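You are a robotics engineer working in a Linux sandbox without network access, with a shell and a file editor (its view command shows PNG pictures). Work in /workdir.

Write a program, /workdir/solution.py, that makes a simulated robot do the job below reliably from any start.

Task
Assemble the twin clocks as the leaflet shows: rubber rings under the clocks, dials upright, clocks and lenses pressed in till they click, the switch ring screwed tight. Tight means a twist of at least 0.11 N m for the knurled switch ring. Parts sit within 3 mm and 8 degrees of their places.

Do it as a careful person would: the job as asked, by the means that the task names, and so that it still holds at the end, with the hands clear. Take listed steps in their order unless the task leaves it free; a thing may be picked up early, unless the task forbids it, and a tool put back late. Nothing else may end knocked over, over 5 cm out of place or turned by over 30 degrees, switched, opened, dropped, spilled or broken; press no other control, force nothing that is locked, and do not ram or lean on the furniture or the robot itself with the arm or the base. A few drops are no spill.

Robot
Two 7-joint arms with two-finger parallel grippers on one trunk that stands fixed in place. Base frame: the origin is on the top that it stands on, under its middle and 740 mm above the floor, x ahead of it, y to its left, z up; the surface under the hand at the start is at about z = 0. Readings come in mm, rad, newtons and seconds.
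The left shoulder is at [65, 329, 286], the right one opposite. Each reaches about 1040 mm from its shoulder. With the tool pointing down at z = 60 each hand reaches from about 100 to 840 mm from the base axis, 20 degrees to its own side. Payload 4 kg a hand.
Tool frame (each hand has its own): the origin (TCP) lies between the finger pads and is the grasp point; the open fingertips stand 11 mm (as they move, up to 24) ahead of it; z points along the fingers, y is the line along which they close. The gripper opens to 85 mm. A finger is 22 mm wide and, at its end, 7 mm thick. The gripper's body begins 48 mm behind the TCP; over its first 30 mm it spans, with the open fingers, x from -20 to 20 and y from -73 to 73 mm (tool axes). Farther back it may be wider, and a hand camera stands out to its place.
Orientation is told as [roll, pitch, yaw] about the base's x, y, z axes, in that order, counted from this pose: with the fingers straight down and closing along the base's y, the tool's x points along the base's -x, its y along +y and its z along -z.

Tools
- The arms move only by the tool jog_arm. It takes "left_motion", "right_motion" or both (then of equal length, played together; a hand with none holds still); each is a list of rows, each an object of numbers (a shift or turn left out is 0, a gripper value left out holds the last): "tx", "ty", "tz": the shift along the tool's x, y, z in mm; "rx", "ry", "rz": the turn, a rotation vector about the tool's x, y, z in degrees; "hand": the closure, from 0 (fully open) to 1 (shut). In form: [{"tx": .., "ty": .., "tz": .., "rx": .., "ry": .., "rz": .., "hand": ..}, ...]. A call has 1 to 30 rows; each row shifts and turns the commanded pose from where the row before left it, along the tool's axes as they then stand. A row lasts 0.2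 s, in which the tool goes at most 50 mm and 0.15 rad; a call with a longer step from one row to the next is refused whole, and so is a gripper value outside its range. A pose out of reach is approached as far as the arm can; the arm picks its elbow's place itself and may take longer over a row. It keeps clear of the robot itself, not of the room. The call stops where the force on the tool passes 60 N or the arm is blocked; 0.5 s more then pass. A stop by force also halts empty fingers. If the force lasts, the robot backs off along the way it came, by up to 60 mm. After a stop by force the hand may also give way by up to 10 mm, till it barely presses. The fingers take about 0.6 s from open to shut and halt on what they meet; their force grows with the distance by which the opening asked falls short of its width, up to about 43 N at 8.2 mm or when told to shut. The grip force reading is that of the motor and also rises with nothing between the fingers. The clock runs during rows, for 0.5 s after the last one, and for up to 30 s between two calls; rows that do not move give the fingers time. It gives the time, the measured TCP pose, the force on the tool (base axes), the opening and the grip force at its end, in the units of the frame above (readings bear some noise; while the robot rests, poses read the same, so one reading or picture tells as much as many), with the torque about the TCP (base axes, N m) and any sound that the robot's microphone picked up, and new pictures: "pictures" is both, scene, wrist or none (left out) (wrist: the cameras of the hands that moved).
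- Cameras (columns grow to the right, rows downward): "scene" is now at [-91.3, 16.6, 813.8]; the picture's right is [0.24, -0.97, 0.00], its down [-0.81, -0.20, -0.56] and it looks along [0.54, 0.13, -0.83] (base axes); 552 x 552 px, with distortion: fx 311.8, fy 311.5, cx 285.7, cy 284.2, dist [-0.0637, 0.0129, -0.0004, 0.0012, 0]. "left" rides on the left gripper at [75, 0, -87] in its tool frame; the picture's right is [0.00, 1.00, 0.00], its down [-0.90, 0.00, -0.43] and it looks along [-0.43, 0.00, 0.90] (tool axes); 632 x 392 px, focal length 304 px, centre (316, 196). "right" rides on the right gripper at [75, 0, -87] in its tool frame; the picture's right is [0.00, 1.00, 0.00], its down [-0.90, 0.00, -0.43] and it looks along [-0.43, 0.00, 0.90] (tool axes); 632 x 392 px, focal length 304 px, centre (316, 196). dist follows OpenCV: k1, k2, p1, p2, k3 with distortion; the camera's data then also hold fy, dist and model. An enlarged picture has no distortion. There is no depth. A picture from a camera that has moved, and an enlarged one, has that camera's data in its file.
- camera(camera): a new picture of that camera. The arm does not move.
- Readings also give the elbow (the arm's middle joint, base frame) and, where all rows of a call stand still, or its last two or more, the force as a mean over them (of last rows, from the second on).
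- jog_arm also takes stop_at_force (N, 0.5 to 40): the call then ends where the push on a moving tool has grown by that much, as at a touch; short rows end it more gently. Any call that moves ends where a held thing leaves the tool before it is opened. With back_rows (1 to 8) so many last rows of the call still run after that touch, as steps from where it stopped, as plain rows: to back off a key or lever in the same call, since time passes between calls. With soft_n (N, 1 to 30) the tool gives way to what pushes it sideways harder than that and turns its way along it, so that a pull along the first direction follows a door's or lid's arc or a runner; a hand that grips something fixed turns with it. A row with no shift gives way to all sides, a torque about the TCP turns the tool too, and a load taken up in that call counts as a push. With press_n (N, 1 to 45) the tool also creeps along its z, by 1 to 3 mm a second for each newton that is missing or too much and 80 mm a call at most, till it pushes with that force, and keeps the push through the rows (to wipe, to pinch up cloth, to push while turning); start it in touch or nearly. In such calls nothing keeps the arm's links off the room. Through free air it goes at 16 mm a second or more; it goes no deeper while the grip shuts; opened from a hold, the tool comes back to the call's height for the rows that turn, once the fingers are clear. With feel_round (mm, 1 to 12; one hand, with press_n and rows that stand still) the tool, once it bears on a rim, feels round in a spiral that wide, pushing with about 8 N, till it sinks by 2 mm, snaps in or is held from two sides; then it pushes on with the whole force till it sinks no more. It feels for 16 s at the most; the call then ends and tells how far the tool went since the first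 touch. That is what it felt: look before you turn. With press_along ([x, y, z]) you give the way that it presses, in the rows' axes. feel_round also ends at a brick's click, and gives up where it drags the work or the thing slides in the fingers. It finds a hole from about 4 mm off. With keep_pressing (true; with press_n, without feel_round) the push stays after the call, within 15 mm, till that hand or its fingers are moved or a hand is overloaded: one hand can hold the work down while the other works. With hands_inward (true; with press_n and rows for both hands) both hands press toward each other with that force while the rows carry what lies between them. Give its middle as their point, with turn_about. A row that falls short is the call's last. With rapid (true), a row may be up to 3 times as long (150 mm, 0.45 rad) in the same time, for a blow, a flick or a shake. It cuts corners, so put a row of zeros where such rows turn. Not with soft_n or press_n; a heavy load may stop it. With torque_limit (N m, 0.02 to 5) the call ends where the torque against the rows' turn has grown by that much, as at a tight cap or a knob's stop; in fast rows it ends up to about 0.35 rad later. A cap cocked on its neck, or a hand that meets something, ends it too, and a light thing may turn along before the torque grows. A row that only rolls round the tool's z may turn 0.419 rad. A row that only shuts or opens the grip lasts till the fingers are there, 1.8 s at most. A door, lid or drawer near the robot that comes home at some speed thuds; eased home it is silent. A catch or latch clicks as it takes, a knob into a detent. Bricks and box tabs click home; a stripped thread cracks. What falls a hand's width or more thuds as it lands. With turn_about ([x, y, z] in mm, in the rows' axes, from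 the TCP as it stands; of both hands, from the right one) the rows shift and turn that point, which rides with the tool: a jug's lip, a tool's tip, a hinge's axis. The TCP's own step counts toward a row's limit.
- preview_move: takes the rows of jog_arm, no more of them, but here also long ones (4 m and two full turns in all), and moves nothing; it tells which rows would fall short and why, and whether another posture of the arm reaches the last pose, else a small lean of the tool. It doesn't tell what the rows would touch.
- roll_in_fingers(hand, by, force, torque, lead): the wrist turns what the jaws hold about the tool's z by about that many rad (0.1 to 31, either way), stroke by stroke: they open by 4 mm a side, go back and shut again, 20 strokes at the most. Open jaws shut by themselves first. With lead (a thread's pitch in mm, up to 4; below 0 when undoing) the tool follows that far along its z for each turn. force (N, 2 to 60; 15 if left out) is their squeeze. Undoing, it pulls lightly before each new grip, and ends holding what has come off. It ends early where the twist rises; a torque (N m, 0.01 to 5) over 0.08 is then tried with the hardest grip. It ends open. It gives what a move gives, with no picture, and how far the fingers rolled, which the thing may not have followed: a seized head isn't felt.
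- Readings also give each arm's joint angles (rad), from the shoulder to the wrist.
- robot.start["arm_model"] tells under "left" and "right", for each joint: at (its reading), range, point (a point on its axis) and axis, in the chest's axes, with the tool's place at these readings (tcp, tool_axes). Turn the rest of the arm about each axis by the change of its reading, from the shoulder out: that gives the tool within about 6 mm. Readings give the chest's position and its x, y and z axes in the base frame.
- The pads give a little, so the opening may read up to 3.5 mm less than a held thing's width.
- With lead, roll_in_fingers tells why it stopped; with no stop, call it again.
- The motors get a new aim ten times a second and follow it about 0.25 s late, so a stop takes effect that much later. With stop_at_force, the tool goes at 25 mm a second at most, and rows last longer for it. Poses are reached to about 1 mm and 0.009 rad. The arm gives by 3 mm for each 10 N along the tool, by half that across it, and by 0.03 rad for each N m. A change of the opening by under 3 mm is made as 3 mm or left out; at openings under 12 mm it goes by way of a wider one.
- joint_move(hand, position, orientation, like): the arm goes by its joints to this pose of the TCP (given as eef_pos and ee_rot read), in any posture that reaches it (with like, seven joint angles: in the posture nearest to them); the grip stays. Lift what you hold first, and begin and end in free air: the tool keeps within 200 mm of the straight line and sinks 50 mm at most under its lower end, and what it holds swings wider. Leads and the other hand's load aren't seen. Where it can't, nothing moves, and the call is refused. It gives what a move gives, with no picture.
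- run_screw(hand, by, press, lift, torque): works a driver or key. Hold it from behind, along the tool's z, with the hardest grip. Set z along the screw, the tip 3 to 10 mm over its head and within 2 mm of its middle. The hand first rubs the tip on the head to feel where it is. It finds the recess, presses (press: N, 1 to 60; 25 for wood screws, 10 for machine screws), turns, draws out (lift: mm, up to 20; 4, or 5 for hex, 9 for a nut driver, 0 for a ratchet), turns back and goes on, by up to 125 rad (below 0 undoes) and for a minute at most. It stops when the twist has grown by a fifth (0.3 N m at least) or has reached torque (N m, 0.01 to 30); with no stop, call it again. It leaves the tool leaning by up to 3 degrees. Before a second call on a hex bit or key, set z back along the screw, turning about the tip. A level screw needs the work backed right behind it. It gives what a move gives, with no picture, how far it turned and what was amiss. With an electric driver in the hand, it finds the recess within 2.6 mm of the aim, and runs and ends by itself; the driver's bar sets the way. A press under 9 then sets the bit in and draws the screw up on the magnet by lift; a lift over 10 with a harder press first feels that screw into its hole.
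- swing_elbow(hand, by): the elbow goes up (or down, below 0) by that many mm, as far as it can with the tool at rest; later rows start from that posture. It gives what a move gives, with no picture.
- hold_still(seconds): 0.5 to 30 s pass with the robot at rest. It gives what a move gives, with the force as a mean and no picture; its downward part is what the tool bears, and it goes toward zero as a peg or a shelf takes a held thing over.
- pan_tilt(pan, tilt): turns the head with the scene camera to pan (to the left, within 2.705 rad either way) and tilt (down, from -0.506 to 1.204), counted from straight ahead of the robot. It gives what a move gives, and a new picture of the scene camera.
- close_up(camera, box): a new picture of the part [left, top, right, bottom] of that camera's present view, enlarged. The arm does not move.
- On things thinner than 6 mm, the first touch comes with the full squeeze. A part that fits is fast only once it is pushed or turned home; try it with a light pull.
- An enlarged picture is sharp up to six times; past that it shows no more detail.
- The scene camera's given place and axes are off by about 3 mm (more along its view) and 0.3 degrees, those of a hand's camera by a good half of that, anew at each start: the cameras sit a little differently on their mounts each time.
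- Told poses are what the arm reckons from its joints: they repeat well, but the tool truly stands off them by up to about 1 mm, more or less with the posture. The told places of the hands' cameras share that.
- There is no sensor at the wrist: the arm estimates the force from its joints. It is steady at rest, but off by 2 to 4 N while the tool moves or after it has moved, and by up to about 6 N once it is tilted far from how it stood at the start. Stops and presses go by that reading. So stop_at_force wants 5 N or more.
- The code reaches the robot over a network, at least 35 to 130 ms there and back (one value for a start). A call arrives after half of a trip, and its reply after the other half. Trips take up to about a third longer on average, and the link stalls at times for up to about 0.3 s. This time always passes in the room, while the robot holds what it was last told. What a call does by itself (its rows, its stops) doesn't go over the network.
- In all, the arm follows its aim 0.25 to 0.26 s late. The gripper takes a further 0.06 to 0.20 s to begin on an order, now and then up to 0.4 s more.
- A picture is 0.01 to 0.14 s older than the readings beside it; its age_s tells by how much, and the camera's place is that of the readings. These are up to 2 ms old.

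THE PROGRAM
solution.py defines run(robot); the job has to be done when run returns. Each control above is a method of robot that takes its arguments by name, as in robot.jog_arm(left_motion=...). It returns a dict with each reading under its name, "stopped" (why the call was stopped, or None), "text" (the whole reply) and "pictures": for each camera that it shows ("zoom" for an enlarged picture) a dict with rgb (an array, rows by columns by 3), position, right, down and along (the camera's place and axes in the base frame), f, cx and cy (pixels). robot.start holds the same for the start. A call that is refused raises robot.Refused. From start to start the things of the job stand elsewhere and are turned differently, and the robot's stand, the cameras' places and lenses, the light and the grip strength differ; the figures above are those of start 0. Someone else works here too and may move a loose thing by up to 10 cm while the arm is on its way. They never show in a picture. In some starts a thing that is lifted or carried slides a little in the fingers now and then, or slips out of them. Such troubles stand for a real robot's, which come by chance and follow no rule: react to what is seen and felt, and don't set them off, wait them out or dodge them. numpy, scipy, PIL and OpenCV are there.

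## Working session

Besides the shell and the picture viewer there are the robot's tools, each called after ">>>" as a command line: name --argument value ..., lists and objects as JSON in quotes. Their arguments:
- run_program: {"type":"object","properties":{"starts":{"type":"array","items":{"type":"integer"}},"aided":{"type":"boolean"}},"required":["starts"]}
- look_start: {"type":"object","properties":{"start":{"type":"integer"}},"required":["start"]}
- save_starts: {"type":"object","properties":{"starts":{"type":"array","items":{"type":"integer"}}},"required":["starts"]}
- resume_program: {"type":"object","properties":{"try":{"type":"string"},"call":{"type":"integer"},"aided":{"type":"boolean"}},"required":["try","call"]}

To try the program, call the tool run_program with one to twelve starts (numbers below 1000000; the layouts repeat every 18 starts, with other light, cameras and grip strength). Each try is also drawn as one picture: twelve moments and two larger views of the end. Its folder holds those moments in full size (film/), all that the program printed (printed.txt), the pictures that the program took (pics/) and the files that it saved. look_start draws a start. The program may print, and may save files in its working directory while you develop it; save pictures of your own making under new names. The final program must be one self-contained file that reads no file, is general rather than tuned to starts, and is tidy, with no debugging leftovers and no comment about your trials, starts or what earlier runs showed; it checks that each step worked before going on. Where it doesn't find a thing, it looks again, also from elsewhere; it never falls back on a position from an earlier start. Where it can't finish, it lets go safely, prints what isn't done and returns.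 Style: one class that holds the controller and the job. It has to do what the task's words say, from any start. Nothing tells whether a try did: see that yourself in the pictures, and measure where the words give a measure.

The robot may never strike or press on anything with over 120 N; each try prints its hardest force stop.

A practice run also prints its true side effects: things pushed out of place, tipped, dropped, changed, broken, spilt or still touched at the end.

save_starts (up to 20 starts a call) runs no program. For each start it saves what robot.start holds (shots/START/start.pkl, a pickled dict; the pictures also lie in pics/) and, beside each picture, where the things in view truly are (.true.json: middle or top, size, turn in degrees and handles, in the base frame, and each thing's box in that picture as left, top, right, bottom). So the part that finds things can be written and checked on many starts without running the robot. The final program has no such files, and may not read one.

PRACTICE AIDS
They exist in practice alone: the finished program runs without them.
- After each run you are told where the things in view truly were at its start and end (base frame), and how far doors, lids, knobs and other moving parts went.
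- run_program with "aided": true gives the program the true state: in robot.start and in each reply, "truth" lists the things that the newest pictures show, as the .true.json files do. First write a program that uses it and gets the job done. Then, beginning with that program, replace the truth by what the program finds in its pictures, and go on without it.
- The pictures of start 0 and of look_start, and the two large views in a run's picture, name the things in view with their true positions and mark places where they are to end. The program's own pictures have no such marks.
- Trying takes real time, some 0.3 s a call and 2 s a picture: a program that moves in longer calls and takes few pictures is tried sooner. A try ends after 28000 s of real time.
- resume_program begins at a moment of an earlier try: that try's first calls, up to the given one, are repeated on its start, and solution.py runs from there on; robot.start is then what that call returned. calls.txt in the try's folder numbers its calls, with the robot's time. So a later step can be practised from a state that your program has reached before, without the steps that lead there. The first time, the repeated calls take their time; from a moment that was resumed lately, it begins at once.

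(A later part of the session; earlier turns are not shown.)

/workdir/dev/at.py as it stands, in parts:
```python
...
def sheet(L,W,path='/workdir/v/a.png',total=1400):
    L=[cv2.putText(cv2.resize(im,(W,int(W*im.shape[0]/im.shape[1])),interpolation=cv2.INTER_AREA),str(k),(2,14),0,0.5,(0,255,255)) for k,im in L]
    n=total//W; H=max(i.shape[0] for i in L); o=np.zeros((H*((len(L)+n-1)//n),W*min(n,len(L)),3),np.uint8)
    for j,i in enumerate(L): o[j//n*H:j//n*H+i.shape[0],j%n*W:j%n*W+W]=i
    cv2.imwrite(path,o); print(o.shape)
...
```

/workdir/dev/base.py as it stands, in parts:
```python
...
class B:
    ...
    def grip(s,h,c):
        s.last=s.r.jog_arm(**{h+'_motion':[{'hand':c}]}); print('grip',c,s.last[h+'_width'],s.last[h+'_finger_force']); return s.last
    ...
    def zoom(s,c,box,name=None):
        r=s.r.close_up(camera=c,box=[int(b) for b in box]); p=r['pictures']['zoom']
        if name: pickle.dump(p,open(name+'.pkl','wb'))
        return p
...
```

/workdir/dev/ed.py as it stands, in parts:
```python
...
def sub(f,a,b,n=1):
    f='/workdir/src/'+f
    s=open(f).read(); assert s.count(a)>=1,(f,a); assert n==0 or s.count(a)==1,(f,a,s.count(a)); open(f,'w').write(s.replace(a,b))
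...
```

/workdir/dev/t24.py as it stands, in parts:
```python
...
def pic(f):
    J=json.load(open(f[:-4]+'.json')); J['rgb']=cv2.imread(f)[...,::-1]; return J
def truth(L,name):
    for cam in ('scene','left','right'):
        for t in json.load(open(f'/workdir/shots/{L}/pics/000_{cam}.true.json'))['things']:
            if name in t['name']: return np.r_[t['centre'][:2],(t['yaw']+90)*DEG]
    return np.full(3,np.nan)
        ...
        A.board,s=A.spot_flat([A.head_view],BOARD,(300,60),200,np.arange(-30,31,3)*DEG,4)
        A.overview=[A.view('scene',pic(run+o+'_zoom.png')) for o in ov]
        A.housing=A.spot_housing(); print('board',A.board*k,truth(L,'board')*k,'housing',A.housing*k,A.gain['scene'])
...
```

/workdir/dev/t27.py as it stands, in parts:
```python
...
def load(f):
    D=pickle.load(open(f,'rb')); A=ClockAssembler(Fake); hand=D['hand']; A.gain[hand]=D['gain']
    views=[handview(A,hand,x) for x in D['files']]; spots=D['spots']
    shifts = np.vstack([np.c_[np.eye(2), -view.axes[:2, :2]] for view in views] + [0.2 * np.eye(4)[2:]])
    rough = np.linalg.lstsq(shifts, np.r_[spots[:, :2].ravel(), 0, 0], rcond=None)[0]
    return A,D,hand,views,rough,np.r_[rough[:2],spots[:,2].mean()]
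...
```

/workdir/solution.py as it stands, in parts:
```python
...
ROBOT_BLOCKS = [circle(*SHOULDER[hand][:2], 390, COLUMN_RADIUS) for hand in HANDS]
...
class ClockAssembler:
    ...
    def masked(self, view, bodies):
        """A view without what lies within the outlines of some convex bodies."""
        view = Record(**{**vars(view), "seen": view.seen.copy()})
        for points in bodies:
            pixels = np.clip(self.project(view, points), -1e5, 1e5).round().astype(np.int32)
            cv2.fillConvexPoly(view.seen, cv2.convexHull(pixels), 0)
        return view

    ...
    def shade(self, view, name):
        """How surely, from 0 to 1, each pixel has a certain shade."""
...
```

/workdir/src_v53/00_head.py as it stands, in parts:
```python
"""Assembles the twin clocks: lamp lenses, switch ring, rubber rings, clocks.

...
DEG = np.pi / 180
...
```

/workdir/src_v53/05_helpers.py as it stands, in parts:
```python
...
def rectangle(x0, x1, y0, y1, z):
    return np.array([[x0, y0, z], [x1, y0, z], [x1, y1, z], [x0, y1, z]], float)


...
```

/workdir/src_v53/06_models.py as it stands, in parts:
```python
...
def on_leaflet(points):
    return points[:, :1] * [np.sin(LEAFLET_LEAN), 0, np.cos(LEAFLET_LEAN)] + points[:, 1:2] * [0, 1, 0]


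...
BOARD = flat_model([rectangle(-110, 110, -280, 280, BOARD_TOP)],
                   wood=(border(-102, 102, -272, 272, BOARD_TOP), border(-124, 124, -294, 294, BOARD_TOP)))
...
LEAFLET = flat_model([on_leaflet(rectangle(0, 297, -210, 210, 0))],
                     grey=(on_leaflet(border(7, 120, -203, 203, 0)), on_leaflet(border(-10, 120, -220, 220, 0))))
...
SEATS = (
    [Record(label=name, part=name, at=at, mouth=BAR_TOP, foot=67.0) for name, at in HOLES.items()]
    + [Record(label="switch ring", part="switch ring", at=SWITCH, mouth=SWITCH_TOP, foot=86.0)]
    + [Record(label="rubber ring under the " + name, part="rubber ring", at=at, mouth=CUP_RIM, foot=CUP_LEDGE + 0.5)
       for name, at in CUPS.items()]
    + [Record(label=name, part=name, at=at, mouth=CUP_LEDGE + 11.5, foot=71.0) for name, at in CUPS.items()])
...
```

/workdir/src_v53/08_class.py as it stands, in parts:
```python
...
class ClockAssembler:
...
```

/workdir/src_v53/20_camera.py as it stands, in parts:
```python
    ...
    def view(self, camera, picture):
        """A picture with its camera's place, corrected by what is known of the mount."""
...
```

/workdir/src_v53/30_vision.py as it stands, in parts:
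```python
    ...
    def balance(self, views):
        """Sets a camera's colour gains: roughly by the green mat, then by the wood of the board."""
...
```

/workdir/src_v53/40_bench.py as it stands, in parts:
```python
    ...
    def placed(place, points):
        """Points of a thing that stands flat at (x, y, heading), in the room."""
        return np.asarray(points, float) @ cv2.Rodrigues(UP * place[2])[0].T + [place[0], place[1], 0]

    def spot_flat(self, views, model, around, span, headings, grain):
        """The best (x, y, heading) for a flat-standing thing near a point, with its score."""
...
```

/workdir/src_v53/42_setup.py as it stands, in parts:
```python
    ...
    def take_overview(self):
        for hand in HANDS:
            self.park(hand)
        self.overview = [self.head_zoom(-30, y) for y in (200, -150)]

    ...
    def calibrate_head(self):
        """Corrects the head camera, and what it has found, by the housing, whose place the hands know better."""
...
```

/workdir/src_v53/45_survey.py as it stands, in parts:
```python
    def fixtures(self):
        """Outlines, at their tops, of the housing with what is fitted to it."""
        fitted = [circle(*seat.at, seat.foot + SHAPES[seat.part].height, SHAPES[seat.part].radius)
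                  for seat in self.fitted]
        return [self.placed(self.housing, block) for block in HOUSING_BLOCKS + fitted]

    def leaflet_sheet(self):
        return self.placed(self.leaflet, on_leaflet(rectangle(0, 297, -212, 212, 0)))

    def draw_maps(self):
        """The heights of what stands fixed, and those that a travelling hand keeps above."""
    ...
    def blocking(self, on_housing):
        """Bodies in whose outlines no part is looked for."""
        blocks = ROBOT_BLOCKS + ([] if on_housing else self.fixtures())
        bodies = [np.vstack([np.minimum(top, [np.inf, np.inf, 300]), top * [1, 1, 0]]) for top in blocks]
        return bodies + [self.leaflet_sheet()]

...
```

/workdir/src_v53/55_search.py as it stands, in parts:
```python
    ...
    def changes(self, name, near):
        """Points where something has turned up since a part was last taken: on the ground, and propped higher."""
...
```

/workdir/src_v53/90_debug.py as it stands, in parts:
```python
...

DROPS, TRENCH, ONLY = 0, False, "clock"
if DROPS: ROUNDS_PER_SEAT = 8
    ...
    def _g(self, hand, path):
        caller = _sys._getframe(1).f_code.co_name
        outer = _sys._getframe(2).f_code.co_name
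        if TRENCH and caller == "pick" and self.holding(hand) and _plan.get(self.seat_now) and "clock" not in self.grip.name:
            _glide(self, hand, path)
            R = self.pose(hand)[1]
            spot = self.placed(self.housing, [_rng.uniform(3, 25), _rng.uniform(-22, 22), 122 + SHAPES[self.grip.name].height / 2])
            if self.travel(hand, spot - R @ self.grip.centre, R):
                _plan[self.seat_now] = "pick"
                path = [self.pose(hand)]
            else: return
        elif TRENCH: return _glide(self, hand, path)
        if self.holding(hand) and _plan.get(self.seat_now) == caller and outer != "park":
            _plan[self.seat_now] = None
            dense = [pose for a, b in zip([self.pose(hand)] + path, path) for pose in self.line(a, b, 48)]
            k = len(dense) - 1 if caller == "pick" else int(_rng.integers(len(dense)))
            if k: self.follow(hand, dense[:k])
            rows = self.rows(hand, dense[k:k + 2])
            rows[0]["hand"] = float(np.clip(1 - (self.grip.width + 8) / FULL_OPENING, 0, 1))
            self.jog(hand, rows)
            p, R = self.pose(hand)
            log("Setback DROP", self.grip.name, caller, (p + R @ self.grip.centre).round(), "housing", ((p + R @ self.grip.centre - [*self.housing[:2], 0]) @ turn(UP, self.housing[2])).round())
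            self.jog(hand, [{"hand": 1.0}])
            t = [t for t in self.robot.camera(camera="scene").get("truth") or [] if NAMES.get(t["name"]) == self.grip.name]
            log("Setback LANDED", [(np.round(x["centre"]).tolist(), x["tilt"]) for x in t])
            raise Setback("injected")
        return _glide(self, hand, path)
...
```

```bash
cd /workdir; sed -n 225,330p src/60_grasp.py; sed -n 200,215p src/70_job.py; grep -n "leaflet_sheet\|blocking(" src/*.py
```

```text
                    strokes += [Record(hand=hand, position=position, rotation=rotation, opening=0, grip=None,
                                       stretch=track[-1], on_top=on_top,
                                       cost=effort - 1.5 * ease + self.wrist_strain(hand, rotation))
                                for hand in HANDS for ease in [self.ease(hand, position, rotation)] if ease > 0]
        return sorted(strokes, key=lambda stroke: stroke.cost)

    def rake(self, part, stroke):
        """From just before a part that no hand can grasp, draws it out of its corner."""
        hand, rotation, way = stroke.hand, stroke.rotation, unit(stroke.stretch)
        log("rake", hand, stroke.position, stroke.stretch, stroke.on_top, rotation[:, 2], rotation[:, 0])
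        arrived = self.feel_towards(hand, stroke.position, rotation) < 4
        if arrived and stroke.on_top:
            self.press(hand, 7)
            self.move(hand, self.pose(hand)[0] + stroke.stretch, rotation, 3,
                      press_n=7, press_along=(-UP @ rotation).tolist())
        elif arrived:
            self.feel_towards(hand, self.pose(hand)[0] + stroke.stretch + 3 * way, rotation, 4)
            self.move(hand, self.pose(hand)[0] - 6 * way)
        log("raked", self.pose(hand)[0])
        self.last_seen[part.name] = part.centre + stroke.stretch * arrived
        self.withdraw(hand)

    def confirm(self, part, hand):
        """The part's pose as the hand that is about to grasp it sees it."""
        shape = SHAPES[part.name]
        view = self.close_up(hand, part.centre, shape.size + 10)
        if abs(part.axis[2]) > 0.99999:
            again = self.refine(part.name, [view], part.centre, part.axis, (2, 2, 0.01, 1e-4, 1e-4))
        else:
            again = self.refine(part.name, part.views + [view], part.centre, part.axis, (2, 2, 2, 0.1, 0.1))
            again = self.settled(again)
        pixels = self.project(view, 0.9 * shape.corners @ swing(UP, again.axis).T + again.centre)
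        bare = sample((1 - self.shade(view, "taken")) * view.seen, pixels).mean()
        log("confirm", again.centre - part.centre, again.scores[-1], bare)
        save("confirm", view, self, again)
        if (again.scores[-1].sum() < 0.45 and bare > 0.25) or np.linalg.norm(again.centre - part.centre) > 4:
            raise Setback(f"the {part.name} is no longer where it was")
        return again

    def pick(self, part, grasp):
        """From just before a part, grasps it; tells whether it came up with a light pull."""
        hand, grip, rotation = grasp.hand, grasp.grip, grasp.rotation
        log("grasp", hand, grip.centre, grip.axis, "tool z", rotation[:, 2], "x", rotation[:, 0], grasp.opening, grasp.cost)
        seen = self.confirm(part, hand)
        position = seen.centre - rotation @ grip.centre
        start = position - rotation[:, 2] * ((position - self.pose(hand)[0]) @ rotation[:, 2])
        self.glide(hand, [(start, rotation)])
        short = self.feel_towards(hand, position, rotation)
        if 2.5 < short < 12:
            self.open_to(hand, grip.width + 4)
            short = self.feel_towards(hand, position, rotation, 3)
        grip.for_fitting &= short <= 2.5
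        if short > 6:
            log("down", self.pose(hand)[0] - position, self.state[hand + "_contact_force"])
            self.move(hand, start)
            raise Setback(f"the fingers met something on their way to the {part.name}")
        self.jog(hand, [{"hand": 1.0}])
        log("closed", self.width(hand), self.state[hand + "_finger_force"], self.state[hand + "_contact_force"])
        if abs(self.width(hand) - grip.width) > 3.2:
            self.open_to(hand, grasp.opening)
            self.move(hand, start)
            raise Setback(f"the fingers did not close on the {part.name}")
        here, turned = self.pose(hand)
        grip.hand, grip.centre, grip.axis = hand, (seen.centre - here) @ turned, seen.axis @ turned
        grip.centre[1] = grasp.offset
        grip.needle = None if part.needle is None else part.needle @ turned
        self.grip = grip
        if self.feel_towards(hand, here + 12 * UP, rotation, 6) > 6:
            self.move(hand, here)
            self.let_go(10)
            return False
        self.failed_tries.clear()
        self.glide(hand, self.line(self.pose(hand), (start + 12 * UP, rotation), 20))
        self.check_grip()
        return True

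    def check_grip(self):
        grip = self.grip
        log("width", self.width(grip.hand))
        if abs(self.width(grip.hand) - grip.width) > 3.2:
            raise Setback(f"the {grip.name} has left the fingers")

    def held_pose(self, name, view, centre, axis, rotation):
        """The fit of a held part: about where it was grasped, else slid down, else slid and turned in the pads."""
        frame, down = rotation @ swing(UP, axis @ rotation), swing(UP, axis @ rotation)[2] ** 2

        def best(trials, slack):
            fits = [self.refine(name, [view], *trial, (*slack, 0.01, 0.03), frame) for trial in trials]
            return max(fits, key=lambda fit: fit.score)

        fit = best([(centre + slide * rotation[:, 2], axis) for slide in (0, -1.5)], (1.5, 0.5, 2))
        lower = best([(centre + slide * rotation[:, 2], axis) for slide in (3, 6, 9)], 0.3 + 2.7 * down)
        log("in hand", (fit.centre - centre) @ rotation, fit.scores.ravel(), "lower", (lower.centre - centre) @ rotation, lower.score)
        if (lower.centre - centre) @ rotation[:, 2] > 2.5 and lower.score > fit.score - 0.06:
            fit = lower
        if KIND[name] == "lens":
            return fit
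        places = centre + lattice(np.arange(-5, 5.1, 0.5), [0], np.arange(-3, 8.1, 0.5)) @ rotation.T
        axes = [turn(rotation[:, 1], angle * DEG) @ axis for angle in range(-40, 41, 8)]
        askew = best(self.best_places(name, [view], centre, places, axes, SHAPES[name].size / 40)[:3], (1.5, 0.5, 2))
        log("   askew", (askew.centre - centre) @ rotation, angle_between(askew.axis, axis) / DEG, askew.score)
        return askew if askew.score > fit.score + 0.15 else fit

    def look_in_hand(self):
        """Corrects the held part's pose in the tool's frame by a picture, and notes if it has slid too far."""
        grip = self.grip

    def ways_to_fetch(self, seat, part):
        """Lists of options to get at a part, the most promising first; failures bring others to the front."""
        failures = sum(np.linalg.norm(position - part.centre) < 60 for position, _ in self.failed_tries)
        if failures % 3 == 2:
            yield self.raking_strokes(part)
        yield self.grasps(part, seat, True, self.heights)
        yield self.grasps(part, seat, False, self.heights)
        if failures % 3 == 0:
            yield self.raking_strokes(part)
        yield self.grasps(part, seat, False, cv2.erode(self.heights, np.ones((3, 3), np.uint8)) - 4)
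        yield self.raking_strokes(part)

    def fetch(self, seat, part):
        """Takes a part up, or else gets it to where it can be taken up next time."""
        self.begun.discard(seat.label)
src/45_survey.py:7:    def leaflet_sheet(self):
src/45_survey.py:27:    def blocking(self, on_housing):
src/45_survey.py:31:        return bodies + [self.leaflet_sheet()]
src/45_survey.py:43:        top = self.redrawn(self.masked(view, self.blocking(on_housing)), middle, 400, grain, -UP)
src/55_search.py:103:            new = (change > 0.2) * self.shade(now, "taken") * self.masked(now, self.blocking(True)).seen > 0.5
```

```bash
cd /workdir/dev; ls ../runs/053_start90032/pics | awk -F_ '$1>=228 && $1<=280' | grep png | tr '\n' ' '; cat > t33.py <<'E'
from t24 import *
run='/workdir/runs/053_start90032/pics/'; k=np.array([1,1,57.3])
A=ClockAssembler(Fake); F=sorted(glob.glob(run+'*scene.png'))
A.head_view=A.view('scene',pic(F[1])); A.balance([A.head_view])
A.board,_=A.spot_flat([A.head_view],BOARD,(300,60),200,np.arange(-30,31,3)*DEG,4)
A.leaflet,_=A.spot_flat([A.head_view],LEAFLET,A.placed(A.board,[190,0,0]),200,A.board[2]+np.arange(-24,25,3)*DEG,4)
A.housing=truth(14,'housing'); A.fitted=SEATS[:5]
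Z=[f for f in sorted(glob.glob(run+'*zoom.png')) if json.load(open(f[:-4]+'.json'))['position'][2]>700]
before=[f for f in Z if int(f.split('/')[-1][:3])<241][-2:]; now=[run+'261_zoom.png',run+'262_zoom.png']
A.take_overview=lambda: setattr(A,'overview',[A.view('scene',pic(f)) for f in now])
A.calibrate_head(); A.draw_maps(); A.take_overview()
A.earlier_overview=[A.view('scene',pic(f)) for f in before]
print(A.leaflet*k, list(A.changes('rubber ring',np.array([400,60,10.]))))
A.leaflet_sheet=lambda *a: A.placed(A.leaflet,on_leaflet(rectangle(100,297,-212,212,0)))
print(list(A.changes('rubber ring',np.array([400,60,10.]))))
E
python t33.py
```

```text
230_zoom.png 233_zoom.png 237_zoom.png 238_zoom.png 241_zoom.png 244_zoom.png 248_zoom.png 261_zoom.png 262_zoom.png 265_zoom.png 269_zoom.png 274_zoom.png 277_zoom.png 280_zoom.png [433.72 -67.73   7.77] []
[array([419.1 , 105.84,  25.  ]), array([418.83, 106.33,  25.  ])]
```

```bash
cd /workdir; cat > /tmp/e.py <<'E'
import sys; sys.path.insert(0,'/workdir/dev')
from ed import sub
sub('45_survey.py','''    def leaflet_sheet(self):
        return self.placed(self.leaflet, on_leaflet(rectangle(0, 297, -212, 212, 0)))

''','')
sub('45_survey.py','''    def blocking(self, on_housing):
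        """Bodies in whose outlines no part is looked for."""
        blocks = ROBOT_BLOCKS + ([] if on_housing else self.fixtures())
        bodies = [np.vstack([np.minimum(top, [np.inf, np.inf, 300]), top * [1, 1, 0]]) for top in blocks]
        return bodies + [self.leaflet_sheet()]
''','''    def blocking(self, on_housing, leaflet_margin=0):
        """Bodies in whose outlines no part is looked for; a margin at the leaflet's foot may be left open."""
        blocks = ROBOT_BLOCKS + ([] if on_housing else self.fixtures())
        bodies = [np.vstack([np.minimum(top, [np.inf, np.inf, 300]), top * [1, 1, 0]]) for top in blocks]
        return bodies + [self.placed(self.leaflet, on_leaflet(rectangle(leaflet_margin, 297, -212, 212, 0)))]
''')
sub('55_search.py','''            new = (change > 0.2) * self.shade(now, "taken") * self.masked(now, self.blocking(True)).seen > 0.5
''','''            new = (change > 0.2) * self.shade(now, "taken") * self.masked(now, self.blocking(True, 110)).seen > 0.5
''')
sub('90_debug.py','''_plan.get(self.seat_now) and "clock" not in self.grip.name:''','''_plan.get(self.seat_now):''')
sub('90_debug.py','''[_rng.uniform(3, 25), _rng.uniform(-22, 22), 122 +''','''[_rng.uniform(115, 165), _rng.uniform(-110, 110), 128 +''')
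sub('90_debug.py','DROPS, TRENCH, ONLY = 0, False, "clock"','DROPS, TRENCH, ONLY = 1, True, "ring"\nif DROPS: SEATS = SEATS[4:6]')
E
python /tmp/e.py; sh build.sh; python -c "import ast;ast.parse(open('solution.py').read())"; cat dev/sum.sh
```

```text
for d in /workdir/runs/$1*/; do echo "== $(basename $d) obj $(grep -c objection $d/log.txt) jm $(grep -c joint_move $d/calls.txt) exam $(grep -c ^examine $d/log.txt)"; grep -E "^(-----|Setback|set down|rake |track|Traceback)" $d/log.txt | grep -v "^track" | sed -E 's/ arm was stopped on its way: stopped in/:/; s/the commanded.*//' | cut -c1-${2:-110} | awk '/^-----/{printf "[%s %d] ", $2, $NF; next}{printf "\n   %s ", $0}'; echo; done
```

>>> run_program --starts '[90032,90028,90030,90027,90014,90010]'

```text
start 90032: the program ran to its end; ended at 250 s after 198 calls; force stops 0; side effects: none; picture: runs/054_start90032/film.png
truly, at the start (base frame, mm): clock housing middle [269.0, 50.0, 59.0], turned -90.0 degrees; rubber mounting ring middle [278.0, 297.0, 24.0], turned -8.0 degrees; rubber mounting ring middle [311.0, 193.0, 24.0], turned -90.0 degrees; green lamp lens middle [169.0, 211.0, 30.0], turned 70.0 degrees; orange lamp lens middle [211.0, 195.0, 30.0], turned -90.0 degrees; blue lamp lens middle [187.0, 291.0, 30.0], turned 26.0 degrees; black speedometer middle [316.0, -175.0, 42.0], turned -70.0 degrees; white rev counter middle [316.0, -95.0, 42.0], turned -115.0 degrees; knurled switch ring middle [216.0, -130.0, 23.0], turned -90.0 degrees; clocks leaflet middle [527.0, -56.0, 133.0], turned -82.0 degrees; clock parts board middle [271.0, 50.0, 13.0], turned -90.0 degrees
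truly, at the end (base frame, mm): clock housing middle [269.0, 50.0, 59.0], turned -90.0 degrees; rubber mounting ring middle [319.0, 100.0, 100.0], turned 33.0 degrees; rubber mounting ring middle [319.0, 0.0, 102.0], turned -121.0 degrees; green lamp lens middle [169.0, 211.0, 30.0], turned 70.0 degrees; orange lamp lens middle [211.0, 195.0, 30.0], turned -90.0 degrees; blue lamp lens middle [187.0, 291.0, 30.0], turned 26.0 degrees; black speedometer middle [316.0, -175.0, 42.0], turned -70.0 degrees; white rev counter middle [316.0, -95.0, 42.0], turned -115.0 degrees; knurled switch ring middle [216.0, -130.0, 23.0], turned -90.0 degrees; yellow duster middle [309.0, -493.0, 22.0], its own corners [[368.0, -470.0, 5.0], [415.0, -534.0, 17.0], [259.0, -435.0, 43.0], [304.0, -403.0, 1.0]], 20% lying open; water tub middle [466.0, 550.0, 28.0], turned -90.0 degrees
The twin clocks are assembled.

start 90028: the program ran to its end; ended at 216 s after 173 calls; force stops 0; side effects: none; picture: runs/054_start90028/film.png
truly, at the start (base frame, mm): clock housing middle [269.0, 0.0, 59.0], turned -90.0 degrees; rubber mounting ring middle [335.0, 246.0, 24.0], turned -84.0 degrees; rubber mounting ring middle [370.0, 154.0, 24.0], turned -42.0 degrees; green lamp lens middle [211.0, 190.0, 30.0], turned -90.0 degrees; orange lamp lens middle [253.0, 185.0, 30.0], turned -151.0 degrees; blue lamp lens middle [139.0, 237.0, 12.0], turned 73.0 degrees; black speedometer middle [316.0, -225.0, 42.0], turned -70.0 degrees; white rev counter middle [316.0, -145.0, 42.0], turned -115.0 degrees; knurled switch ring middle [216.0, -180.0, 23.0], turned -90.0 degrees; clocks leaflet middle [531.0, 28.0, 133.0], turned -92.0 degrees; clock parts board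 middle [271.0, 0.0, 13.0], turned -90.0 degrees
truly, at the end (base frame, mm): clock housing middle [269.0, 0.0, 59.0], turned -90.0 degrees; rubber mounting ring middle [319.0, -50.0, 100.0], turned -107.0 degrees; rubber mounting ring middle [319.0, 50.0, 100.0], turned 49.0 degrees; green lamp lens middle [211.0, 190.0, 30.0], turned -90.0 degrees; orange lamp lens middle [253.0, 185.0, 30.0], turned -151.0 degrees; blue lamp lens middle [139.0, 237.0, 12.0], turned 73.0 degrees; black speedometer middle [316.0, -225.0, 42.0], turned -70.0 degrees; white rev counter middle [316.0, -145.0, 42.0], turned -115.0 degrees; knurled switch ring middle [216.0, -180.0, 23.0], turned -90.0 degrees; yellow duster middle [309.0, -543.0, 22.0], its own corners [[368.0, -520.0, 5.0], [415.0, -584.0, 17.0], [259.0, -485.0, 43.0], [304.0, -453.0, 1.0]], 20% lying open; water tub middle [466.0, 500.0, 28.0], turned -90.0 degrees
The twin clocks are assembled.

start 90030: the program ran to its end; ended at 290 s after 231 calls; force stops 0; side effects: none; picture: runs/054_start90030/film.png
truly, at the start (base frame, mm): clock housing middle [269.0, 50.0, 59.0], turned -90.0 degrees; rubber mounting ring middle [311.0, 285.0, 24.0], turned -90.0 degrees; rubber mounting ring middle [357.0, 198.0, 24.0], turned -106.0 degrees; green lamp lens middle [253.0, 232.0, 30.0], turned -125.0 degrees; orange lamp lens middle [41.0, 271.0, 9.0], turned -124.0 degrees; black speedometer middle [271.0, -198.0, 42.0], turned -69.0 degrees; white rev counter middle [316.0, -95.0, 42.0], turned -115.0 degrees; knurled switch ring middle [216.0, -130.0, 23.0], turned -90.0 degrees; clocks leaflet middle [546.0, 43.0, 133.0], turned -85.0 degrees; clock parts board middle [271.0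, 50.0, 13.0], turned -90.0 degrees
truly, at the end (base frame, mm): clock housing middle [267.0, 50.0, 59.0], turned -89.0 degrees; rubber mounting ring middle [315.0, 100.0, 100.0], turned 91.0 degrees; rubber mounting ring middle [318.0, 0.0, 100.0], turned 23.0 degrees; green lamp lens middle [253.0, 232.0, 30.0], turned -125.0 degrees; orange lamp lens middle [41.0, 271.0, 9.0], turned -124.0 degrees; blue lamp lens middle [131.0, 284.0, 12.0], turned 42.0 degrees; black speedometer middle [271.0, -198.0, 42.0], turned -69.0 degrees; white rev counter middle [316.0, -95.0, 42.0], turned -115.0 degrees; knurled switch ring middle [216.0, -130.0, 23.0], turned -90.0 degrees; yellow duster middle [309.0, -493.0, 22.0], its own corners [[368.0, -470.0, 5.0], [415.0, -534.0, 17.0], [259.0, -435.0, 43.0], [304.0, -403.0, 1.0]], 20% lying open; water tub middle [466.0, 550.0, 28.0], turned -90.0 degrees
The twin clocks are assembled.

start 90027: the program ran to its end; ended at 723 s after 606 calls; force stops 0; side effects: none; picture: runs/054_start90027/film.png
truly, at the start (base frame, mm): clock housing middle [269.0, 150.0, 59.0], turned -90.0 degrees; rubber mounting ring middle [311.0, 385.0, 24.0], turned -90.0 degrees; rubber mounting ring middle [311.0, 293.0, 24.0], turned -90.0 degrees; green lamp lens middle [185.0, 342.0, 30.0], turned -169.0 degrees; orange lamp lens middle [211.0, 295.0, 30.0], turned -90.0 degrees; blue lamp lens middle [211.0, 385.0, 30.0], turned -90.0 degrees; black speedometer middle [316.0, -75.0, 42.0], turned -70.0 degrees; white rev counter middle [409.0, 10.0, 31.0], turned -180.0 degrees; knurled switch ring middle [216.0, -30.0, 23.0], turned -90.0 degrees; clocks leaflet middle [549.0, 163.0, 133.0], turned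 -96.0 degrees; clock parts board middle [271.0, 150.0, 13.0], turned -90.0 degrees
truly, at the end (base frame, mm): clock housing middle [269.0, 150.0, 59.0], turned -90.0 degrees; rubber mounting ring middle [386.0, 205.0, 21.0], turned -88.0 degrees; rubber mounting ring middle [319.0, 200.0, 100.0], turned -59.0 degrees; green lamp lens middle [185.0, 342.0, 30.0], turned -169.0 degrees; orange lamp lens middle [211.0, 295.0, 30.0], turned -90.0 degrees; blue lamp lens middle [211.0, 385.0, 30.0], turned -90.0 degrees; black speedometer middle [327.0, 12.0, 42.0], turned -73.0 degrees; white rev counter middle [409.0, 10.0, 31.0], turned -180.0 degrees; knurled switch ring middle [216.0, -30.0, 23.0], turned -90.0 degrees; water tub middle [466.0, 650.0, 28.0], turned -90.0 degrees; yellow duster middle [309.0, -393.0, 22.0], its own corners [[368.0, -370.0, 5.0], [415.0, -434.0, 17.0], [259.0, -335.0, 43.0], [304.0, -303.0, 1.0]], 20% lying open; clock parts board middle [271.0, 150.0, 13.0], turned -90.0 degrees; clocks leaflet middle [549.0, 163.0, 133.0], turned -96.0 degrees
Not done: the rubber ring under the white clock. Last hindrance: no rubber ring is to be seen.

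start 90014: the program ran to its end; ended at 658 s after 555 calls; force stops 0; side effects: none; picture: runs/054_start90014/film.png
truly, at the start (base frame, mm): clock housing middle [269.0, 50.0, 59.0], turned -90.0 degrees; rubber mounting ring middle [278.0, 297.0, 24.0], turned -8.0 degrees; rubber mounting ring middle [311.0, 193.0, 24.0], turned -90.0 degrees; green lamp lens middle [169.0, 211.0, 30.0], turned 70.0 degrees; orange lamp lens middle [211.0, 195.0, 30.0], turned -90.0 degrees; blue lamp lens middle [187.0, 291.0, 30.0], turned 26.0 degrees; black speedometer middle [316.0, -175.0, 42.0], turned -70.0 degrees; white rev counter middle [316.0, -95.0, 42.0], turned -115.0 degrees; knurled switch ring middle [216.0, -130.0, 23.0], turned -90.0 degrees; clocks leaflet middle [527.0, -56.0, 133.0], turned -82.0 degrees; clock parts board middle [271.0, 50.0, 13.0], turned -90.0 degrees
truly, at the end (base frame, mm): clock housing middle [269.0, 50.0, 59.0], turned -90.0 degrees; rubber mounting ring middle [378.0, 46.0, 24.0], turned -136.0 degrees; rubber mounting ring middle [319.0, 101.0, 100.0], turned -89.0 degrees; green lamp lens middle [169.0, 211.0, 30.0], turned 70.0 degrees; orange lamp lens middle [211.0, 195.0, 30.0], turned -90.0 degrees; blue lamp lens middle [187.0, 291.0, 30.0], turned 26.0 degrees; black speedometer middle [316.0, -175.0, 42.0], turned -70.0 degrees; white rev counter middle [316.0, -95.0, 42.0], turned -115.0 degrees; knurled switch ring middle [216.0, -130.0, 23.0], turned -90.0 degrees; yellow duster middle [309.0, -493.0, 22.0], its own corners [[368.0, -470.0, 5.0], [415.0, -534.0, 17.0], [259.0, -435.0, 43.0], [304.0, -403.0, 1.0]], 20% lying open; water tub middle [466.0, 550.0, 28.0], turned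 -90.0 degrees
Not done: the rubber ring under the white clock. Last hindrance: no rubber ring is to be seen.

start 90010: the program ran to its end; ended at 187 s after 155 calls; force stops 0; side effects: none; picture: runs/054_start90010/film.png
truly, at the start (base frame, mm): clock housing middle [269.0, 0.0, 59.0], turned -90.0 degrees; rubber mounting ring middle [335.0, 246.0, 24.0], turned -84.0 degrees; rubber mounting ring middle [370.0, 154.0, 24.0], turned -42.0 degrees; green lamp lens middle [211.0, 190.0, 30.0], turned -90.0 degrees; orange lamp lens middle [253.0, 185.0, 30.0], turned -151.0 degrees; blue lamp lens middle [139.0, 237.0, 12.0], turned 73.0 degrees; black speedometer middle [316.0, -225.0, 42.0], turned -70.0 degrees; white rev counter middle [316.0, -145.0, 42.0], turned -115.0 degrees; knurled switch ring middle [216.0, -180.0, 23.0], turned -90.0 degrees; clocks leaflet middle [531.0, 28.0, 133.0], turned -92.0 degrees; clock parts board middle [271.0, 0.0, 13.0], turned -90.0 degrees; water tub middle [466.0, 500.0, 28.0], turned -90.0 degrees
truly, at the end (base frame, mm): clock housing middle [269.0, 0.0, 59.0], turned -90.0 degrees; rubber mounting ring middle [319.0, 50.0, 100.0], turned -60.0 degrees; rubber mounting ring middle [319.0, -50.0, 100.0], turned -8.0 degrees; green lamp lens middle [211.0, 190.0, 30.0], turned -90.0 degrees; orange lamp lens middle [253.0, 185.0, 30.0], turned -151.0 degrees; blue lamp lens middle [139.0, 237.0, 12.0], turned 73.0 degrees; black speedometer middle [316.0, -225.0, 42.0], turned -70.0 degrees; white rev counter middle [316.0, -145.0, 42.0], turned -115.0 degrees; knurled switch ring middle [216.0, -180.0, 23.0], turned -90.0 degrees; yellow duster middle [309.0, -543.0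, 22.0], its own corners [[368.0, -520.0, 5.0], [415.0, -584.0, 17.0], [259.0, -485.0, 43.0], [304.0, -453.0, 1.0]], 20% lying open; water tub middle [466.0, 500.0, 28.0], turned -90.0 degrees
The twin clocks are assembled.
```

```bash
cd /workdir; sh dev/sum.sh 054 150 | cut -c1-220 | awk 'NR<90'; for r in 90027 90014; do echo == $r; grep -n "DROP\|^examine\|^-----" runs/054_start$r/log.txt | cut -c1-170 | head -24; done
```

```text
== 054_start90010 obj 0 jm 0 exam 4
[rubber 43] 
   Setback DROP rubber ring pick [423.  18. 133.] housing [154.  19. 133.] 
   Setback LANDED [] 
   Setback: injected  [rubber 73] [rubber 112] 
   Setback DROP rubber ring pick [430.  30. 133.] housing [161.  30. 133.] 
   Setback LANDED [] 
   Setback: injected  [rubber 143] 
== 054_start90014 obj 20 jm 16 exam 24
[rubber 42] 
   Setback DROP rubber ring pick [424.  82. 133.] housing [156.  33. 133.] 
   Setback LANDED [] 
   Setback: injected  [rubber 82] [rubber 133] 
   Setback: no rubber ring is to be seen  [rubber 205] 
   Setback: no rubber ring is to be seen  [rubber 266] 
   Setback: no rubber ring is to be seen  [rubber 325] 
   Setback: no rubber ring is to be seen  [rubber 400] 
   Setback: no rubber ring is to be seen  [rubber 458] 
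   Setback: no rubber ring is to be seen  [rubber 519] 
   Setback: no rubber ring is to be seen  [rubber 581] 
   Setback: no rubber ring is to be seen  
== 054_start90027 obj 0 jm 1 exam 35
[rubber 42] 
   Setback DROP rubber ring pick [386. 203. 132.] housing [117.  52. 132.] 
   Setback LANDED [] 
   Setback: injected  [rubber 68] [rubber 104] 
   Setback: no rubber ring is to be seen  [rubber 194] 
   Setback: no rubber ring is to be seen  [rubber 269] 
   Setback: no rubber ring is to be seen  [rubber 342] 
   Setback: no rubber ring is to be seen  [rubber 416] 
   Setback: no rubber ring is to be seen  [rubber 489] 
   Setback: no rubber ring is to be seen  [rubber 570] 
   Setback: no rubber ring is to be seen  [rubber 646] 
   Setback: no rubber ring is to be seen  
== 054_start90028 obj 0 jm 0 exam 7
[rubber 45] 
   Setback DROP rubber ring pick [419.  93. 135.] housing [151.  93. 135.] 
   Setback LANDED [] 
   Setback: injected  [rubber 76] [rubber 116] 
   Setback DROP rubber ring pick [397. -48. 133.] housing [128. -48. 133.] 
   Setback LANDED [] 
   Setback: injected  [rubber 152] 
== 054_start90030 obj 0 jm 0 exam 7
[rubber 41] 
   Setback DROP rubber ring pick [408.  89. 132.] housing [139.  38. 132.] 
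   Setback LANDED [] 
   Setback: injected  [rubber 70] [rubber 112] 
   Setback DROP rubber ring pick [426.  45. 134.] housing [158.  -5. 134.] 
   Setback LANDED [] 
   Setback: injected  [rubber 144] 
   Setback: the fingers met something on their way to the rubber ring  [rubber 174] 
   Setback: the fingers did not close on the rubber ring  [rubber 209] 
   rake right [428.49 121.02  29.19] [-15.53 -57.96   0.  ] False [ 0.31 -0.   -0.95] [0.25 0.97 0.08] [rubber 241] 
== 054_start90032 obj 0 jm 0 exam 6
[rubber 42] 
   Setback DROP rubber ring pick [394. -16. 134.] housing [124. -66. 134.] 
   Setback LANDED [] 
   Setback: injected  [rubber 76] 
   set down at [322.01 258.97  45.98] tool z [ 0.33 -0.   -0.94] axis [ 0. -0.  1.] [rubber 114] [rubber 154] 
   Setback DROP rubber ring pick [405. -10. 134.] housing [136. -59. 134.] 
   Setback LANDED [] 
   Setback: injected  [rubber 188] 
   Setback: the rubber ring under the white clock is not home  [rubber 233] 
== 90027
5:----- rubber ring under the black clock 42.7
7:examine rubber ring [310.35 385.35  23.  ] -> [310.17 385.89  23.5 ] [-0.  0.  1.] [0.9  0.53 0.91 0.45]
13:Setback DROP rubber ring pick [386. 203. 132.] housing [117.  52. 132.]
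17:----- rubber ring under the black clock 68.2
19:examine rubber ring [310.87 294.05  23.  ] -> [310.74 293.53  23.5 ] [-0.  0.  1.] [0.91 0.54 0.93 0.48]
35:----- rubber ring under the white clock 104.8
38:examine rubber ring [327.   -78.59  33.  ] -> [345.58 -65.56  22.85] [0.71 0.31 0.63] [ 0.28  0.35  0.   -0.47]
41:examine rubber ring [338.47  12.75  33.  ] -> [323.46  11.54  55.25] [-0.01  0.03  1.  ] [ 0.32  0.02  0.54 -0.13]
42:examine rubber ring [330.72  -4.02  33.  ] -> [319.84  12.58  52.01] [0.25 0.02 0.97] [ 0.11 -0.05  0.41  0.09]
43:examine rubber ring [339.8  226.78 115.  ] -> [318.14 200.99  99.96] [0.02 0.   1.  ] [0.49 0.19 0.71 0.3  0.88 0.49]
44:examine rubber ring [318.89 100.17 100.  ] -> [319.6  100.62  90.81] [-0.22 -0.11  0.97] [ 0.64 -0.6   0.48 -0.5 ]
48:----- rubber ring under the white clock 194.9
51:examine rubber ring [338.43  12.92  33.  ] -> [323.52  11.44  55.24] [-0.02  0.04  1.  ] [ 0.32 -0.02  0.52 -0.14]
54:examine rubber ring [331.05  -4.41  33.  ] -> [339.03  11.83  33.97] [-0.83  0.1   0.55] [0.21 0.07 0.21 0.05]
55:examine rubber ring [339.97 225.99 115.  ] -> [318.4  201.14  99.96] [0.01 0.   1.  ] [0.49 0.24 0.72 0.3  0.87 0.48]
56:examine rubber ring [318.89 100.17 100.  ] -> [316.07  99.77  89.74] [0.22 0.09 0.97] [ 0.51 -0.59  0.69 -0.56]
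60:----- rubber ring under the white clock 269.4
63:examine rubber ring [338.41  12.92  33.  ] -> [323.39  11.36  54.97] [-0.02  0.04  1.  ] [ 0.31  0.02  0.52 -0.17]
66:examine rubber ring [330.78  -5.17  33.  ] -> [337.87  12.07  32.53] [-0.83  0.1   0.54] [0.23 0.05 0.24 0.07]
67:examine rubber ring [339.37 226.47 115.  ] -> [318.19 200.84 100.08] [0.02 0.01 1.  ] [0.49 0.21 0.72 0.3  0.87 0.43]
68:examine rubber ring [318.89 100.17 100.  ] -> [319.08 100.43  89.98] [ 0.   -0.01  1.  ] [ 0.63 -0.6   0.62 -0.54]
72:----- rubber ring under the white clock 342.4
75:examine rubber ring [338.47  12.9   33.  ] -> [323.45  12.91  55.56] [-0.03 -0.04  1.  ] [ 0.34  0.04  0.49 -0.18]
78:examine rubber ring [330.25  -5.76  33.  ] -> [337.7   11.76  32.02] [-0.83  0.11  0.55] [0.22 0.02 0.24 0.1 ]
== 90014
5:----- rubber ring under the black clock 42.8
27:examine rubber ring [277.21 297.11  23.  ] -> [277.05 296.83  23.5 ] [0. 0. 1.] [0.93 0.54 0.89 0.45]
33:Setback DROP rubber ring pick [424.  82. 133.] housing [156.  33. 133.]
37:----- rubber ring under the black clock 82.1
39:examine rubber ring [414.33  51.83   5.  ] -> [393.42  50.63  25.48] [-0.94 -0.33  0.07] [ 0.14 -0.16  0.27 -0.02]
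40:examine rubber ring [424.11  82.45   9.5 ] -> [405.09  62.29  31.53] [-0.96 -0.27 -0.01] [ 0.26 -0.22  0.32 -0.33]
41:examine rubber ring [310.53 192.75  23.  ] -> [309.91 193.2   23.5 ] [-0.  0.  1.] [0.93 0.49 0.91 0.46]
58:----- rubber ring under the white clock 133.0
61:examine rubber ring [ 325.03 -180.14   33.  ] -> [ 312.74 -175.17   55.09] [ 0.02 -0.04  1.  ] [ 0.36  0.02  0.41 -0.12]
65:examine rubber ring [317.37   0.15 100.  ] -> [317.29   0.21  92.67] [0.15 0.07 0.99] [ 0.6  -0.6   0.65 -0.6 ]
68:examine rubber ring [ 618.23 -353.44   15.  ] -> [ 616.26 -373.77   35.8 ] [0.   0.01 1.  ] [-0.   -0.45  0.01 -0.37]
70:----- rubber ring under the white clock 205.6
73:examine rubber ring [ 324.97 -180.15   33.  ] -> [ 312.08 -174.44   55.23] [-0.03 -0.01  1.  ] [ 0.38 -0.08  0.48 -0.06]
78:examine rubber ring [317.37   0.15 100.  ] -> [317.69   0.1   93.8 ] [0.19 0.06 0.98] [ 0.58 -0.6   0.7  -0.6 ]
82:----- rubber ring under the white clock 266.0
85:examine rubber ring [ 325.   -180.13   33.  ] -> [ 312.03 -174.7    55.48] [-0.02 -0.03  1.  ] [ 0.37 -0.1   0.47 -0.05]
90:examine rubber ring [317.37   0.15 100.  ] -> [317.6    0.01  93.69] [0.17 0.07 0.98] [ 0.6  -0.6   0.68 -0.6 ]
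94:----- rubber ring under the white clock 325.3
97:examine rubber ring [ 324.98 -180.13   33.  ] -> [ 312.01 -174.69   55.37] [-0.03 -0.01  1.  ] [ 0.36 -0.04  0.47 -0.02]
102:examine rubber ring [317.37   0.15 100.  ] -> [317.63   0.15  93.69] [0.2  0.01 0.98] [ 0.6  -0.6   0.72 -0.6 ]
105:examine rubber ring [ 489.71 -444.31   15.  ] -> [ 508.16 -464.55   35.87] [ 0.01 -0.01  1.  ] [-0.01 -0.39 -0.   -0.36]
106:examine rubber ring [ 618.21 -353.79   15.  ] -> [ 616.1  -374.01   35.81] [0.01 0.01 1.  ] [-0.   -0.45  0.01 -0.37]
108:----- rubber ring under the white clock 400.8
111:examine rubber ring [ 324.96 -180.13   33.  ] -> [ 312.17 -174.46   55.63] [-0.03 -0.01  1.  ] [ 0.37 -0.09  0.48 -0.02]
```

```bash
cd /workdir; grep -n "DROP\|^examine\|^-----\|^grasp\|^sits\|^in hand\|^down\|^closed" runs/054_start90032/log.txt runs/054_start90030/log.txt | cut -c14-210
```

```text
t90032/log.txt:5:----- rubber ring under the black clock 42.5
t90032/log.txt:7:examine rubber ring [277.53 296.73  23.  ] -> [278.02 296.31  23.5 ] [-0. -0.  1.] [0.93 0.53 0.92 0.5 ]
t90032/log.txt:10:grasp right [  0.   -26.    24.72] [ 0.  0. -1.] tool z [ 0.  0. -1.] x [ 0.97 -0.25  0.  ] 23.7 0.31
t90032/log.txt:12:closed 7.2 35.9 [1.9, -0.5, 0.9]
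t90032/log.txt:13:Setback DROP rubber ring pick [394. -16. 134.] housing [124. -66. 134.]
t90032/log.txt:17:----- rubber ring under the black clock 76.7
t90032/log.txt:19:examine rubber ring [396.62 -41.81   5.  ] -> [384.54 -27.99  22.43] [ 0.6 -0.   0.8] [0.61 0.43 0.73 0.55 0.8  0.52]
t90032/log.txt:23:grasp right [ 0.   26.   22.72] [-0.34  0.   -0.94] tool z [-0.33 -0.17 -0.93] x [-0.85  0.47  0.22] 23.7 1.86
t90032/log.txt:25:closed 6.8 35.6 [-0.2, 0.7, 2.3]
t90032/log.txt:28:in hand [-0.97 -0.31  0.29] [0.42 0.31] lower [-1.09 -0.12  0.87] 0.73
t90032/log.txt:33:----- rubber ring under the black clock 114.5
t90032/log.txt:35:examine rubber ring [321.55 286.52  23.  ] -> [321.2  287.06  23.5 ] [-0.  0.  1.] [0.93 0.48 0.94 0.54]
t90032/log.txt:38:grasp right [ 0.   26.   24.72] [ 0.  0. -1.] tool z [ 0. -0. -1.] x [-0.88  0.48 -0.  ] 23.7 0.39
t90032/log.txt:40:closed 7.2 35.7 [1.2, 3.3, 0.8]
t90032/log.txt:44:in hand [-0.98 -0.74 -0.62] [0.5  0.32] lower [-0.08 -0.04 -0.59] 0.73
t90032/log.txt:50:sits? rubber ring under the black clock [ 0.57  0.08 -0.53] 0.61 [0.9  0.43 0.84 0.36]
t90032/log.txt:51:----- rubber ring under the white clock 154.6
t90032/log.txt:54:examine rubber ring [311.38 192.45  23.  ] -> [311.02 192.09  23.5 ] [-0.  0.  1.] [0.91 0.49 0.92 0.45]
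t90032/log.txt:57:grasp right [ 0.   26.   24.72] [ 0.  0. -1.] tool z [ 0. -0. -1.] x [ 0.5   0.87 -0.  ] 23.7 0.0
t90032/log.txt:59:closed 7.2 36.2 [0.7, -0.8, 1.6]
t90032/log.txt:61:Setback DROP rubber ring pick [405. -10. 134.] housing [136. -59. 134.]
t90032/log.txt:65:----- rubber ring under the white clock 188.5
t90032/log.txt:68:examine rubber ring [419.16   9.06   5.  ] -> [395.65  -6.11  17.87] [ 0.38 -0.01  0.93] [0.83 0.54 0.57 0.4  0.8  0.53]
t90032/log.txt:71:grasp right [ 0.   26.   24.72] [ 0.  0. -1.] tool z [-0.38  0.01 -0.93] x [-0.89  0.27  0.37] 23.7 0.37
t90032/log.txt:73:closed 7.2 35.7 [-0.9, -0.2, 1.8]
t90032/log.txt:77:in hand [-0.6  -0.76 -3.05] [0.46 0.31] lower [-0.04  0.04 -0.61] 0.59
t90032/log.txt:84:sits? rubber ring under the white clock [0.38 0.43 2.09] 4.82 [0.91 0.29 0.89 0.21]
t90032/log.txt:86:----- rubber ring under the white clock 233.3
t90032/log.txt:89:examine rubber ring [319.16  -0.72 100.  ] -> [318.68   0.22 101.5 ] [-0. -0.  1.] [0.85 0.25 0.76 0.45]
t90032/log.txt:90:sits? rubber ring under the white clock [0.32 0.45 1.29] 2.54 [0.85 0.4  0.89 0.43]
t90030/log.txt:5:----- rubber ring under the black clock 41.0
t90030/log.txt:7:examine rubber ring [311.1  286.06  23.  ] -> [310.14 285.49  25.54] [0.   0.01 1.  ] [0.91 0.52 0.89 0.47]
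t90030/log.txt:10:grasp right [  0.   -26.    24.72] [ 0.  0. -1.] tool z [-0.   -0.01 -1.  ] x [ 0.94 -0.33  0.  ] 23.7 0.4
t90030/log.txt:12:closed 6.8 30.2 [-0.1, 0.4, 1.0]
t90030/log.txt:14:Setback DROP rubber ring pick [408.  89. 132.] housing [139.  38. 132.]
t90030/log.txt:18:----- rubber ring under the black clock 70.3
t90030/log.txt:20:examine rubber ring [434.12  38.     5.  ] -> [431.2   37.67  16.29] [-0.38 -0.03  0.92] [0.81 0.56 0.87 0.55 0.8  0.51]
t90030/log.txt:23:grasp right [  0.   -26.    24.72] [ 0.  0. -1.] tool z [ 0.38  0.03 -0.92] x [0.87 0.32 0.37] 23.7 0.12
t90030/log.txt:26:closed 6.8 30.6 [-4.6, 2.3, 4.1]
t90030/log.txt:30:in hand [-0.33  0.09 -0.12] [0.59 0.34] lower [-0.17  0.1  -0.17] 0.92
t90030/log.txt:36:sits? rubber ring under the black clock [ 0.02 -0.62  0.29] 0.89 [0.9  0.47 0.85 0.5 ]
t90030/log.txt:37:----- rubber ring under the white clock 112.0
t90030/log.txt:39:examine rubber ring [356.3  198.75  23.  ] -> [356.31 198.34  23.5 ] [0. 0. 1.] [0.9  0.52 0.9  0.52]
t90030/log.txt:42:grasp right [ 0.   26.   24.72] [ 0.  0. -1.] tool z [-0. -0. -1.] x [ 0.52  0.86 -0.  ] 23.7 0.0
t90030/log.txt:44:closed 6.8 30.7 [0.7, -0.2, -0.5]
t90030/log.txt:46:Setback DROP rubber ring pick [426.  45. 134.] housing [158.  -5. 134.]
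t90030/log.txt:50:----- rubber ring under the white clock 144.9
t90030/log.txt:52:examine rubber ring [431.51  74.97   5.  ] -> [429.22  75.05  17.09] [-0.4  -0.08  0.91] [0.82 0.57 0.87 0.55 0.72 0.51]
t90030/log.txt:55:grasp right [  0.   -26.    24.72] [ 0.  0. -1.] tool z [ 0.4   0.08 -0.91] x [0.89 0.19 0.41] 23.7 0.13
t90030/log.txt:61:down [-2.5  -1.46  6.08] [-0.2, 0.7, 1.9]
t90030/log.txt:63:----- rubber ring under the white clock 174.2
t90030/log.txt:65:examine rubber ring [431.59  74.94   5.  ] -> [428.87  74.72  17.59] [-0.41 -0.08  0.91] [0.82 0.57 0.84 0.55 0.8  0.53]
t90030/log.txt:68:grasp right [ 0.   26.   24.72] [ 0.  0. -1.] tool z [ 0.41  0.08 -0.91] x [ 0.87 -0.33  0.36] 23.7 0.92
t90030/log.txt:74:closed 0.0 25.1 [1.2, 0.0, 1.5]
t90030/log.txt:76:----- rubber ring under the white clock 209.1
t90030/log.txt:79:examine rubber ring [431.6   74.91   5.  ] -> [428.83  75.17  17.02] [-0.4  -0.1   0.91] [0.82 0.57 0.86 0.54 0.76 0.53]
t90030/log.txt:87:----- rubber ring under the white clock 241.1
t90030/log.txt:89:examine rubber ring [429.49  68.37   5.  ] -> [426.02  68.08  15.11] [-0.33 -0.09  0.94] [0.84 0.57 0.87 0.55 0.81 0.54]
t90030/log.txt:92:grasp right [  0.   -26.    24.72] [ 0.  0. -1.] tool z [ 0.33  0.09 -0.94] x [ 0.92 -0.27  0.29] 23.7 1.01
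t90030/log.txt:95:closed 7.2 31.1 [0.3, -0.6, 1.5]
t90030/log.txt:100:in hand [-0.62  0.08 -1.05] [0.54 0.29] lower [-0.18  0.06 -1.54] 0.82
t90030/log.txt:106:sits? rubber ring under the white clock [ 0.57 -0.42 -0.6 ] 2.14 [0.88 0.52 0.84 0.3 ]
```

```bash
cd /workdir/dev; for r in 054_start90027 054_start90014; do ls ../runs/$r/pics | grep "left.png\|right.png" | head -8 | tr '\n' ' '; echo; done; python - <<'E'
from at import *
L=[]
for r in ('054_start90027','054_start90014'):
    F=sorted(glob.glob(f'/workdir/runs/{r}/pics/*_left.png')+glob.glob(f'/workdir/runs/{r}/pics/*_right.png'),key=lambda f:int(f.split('/')[-1].split('_')[0]))[2:6]
    L+=[(r[-5:]+f[-14:],cv2.imread(f)) for f in F]
sheet(L,632,total=1300)
E
```

```text
000_left.png 000_right.png 134_left.png 137_left.png 165_right.png 168_right.png 205_left.png 208_left.png 
000_left.png 000_right.png 161_left.png 164_left.png 174_right.png 177_right.png 223_left.png 227_left.png 
(1568, 1264, 3)
```

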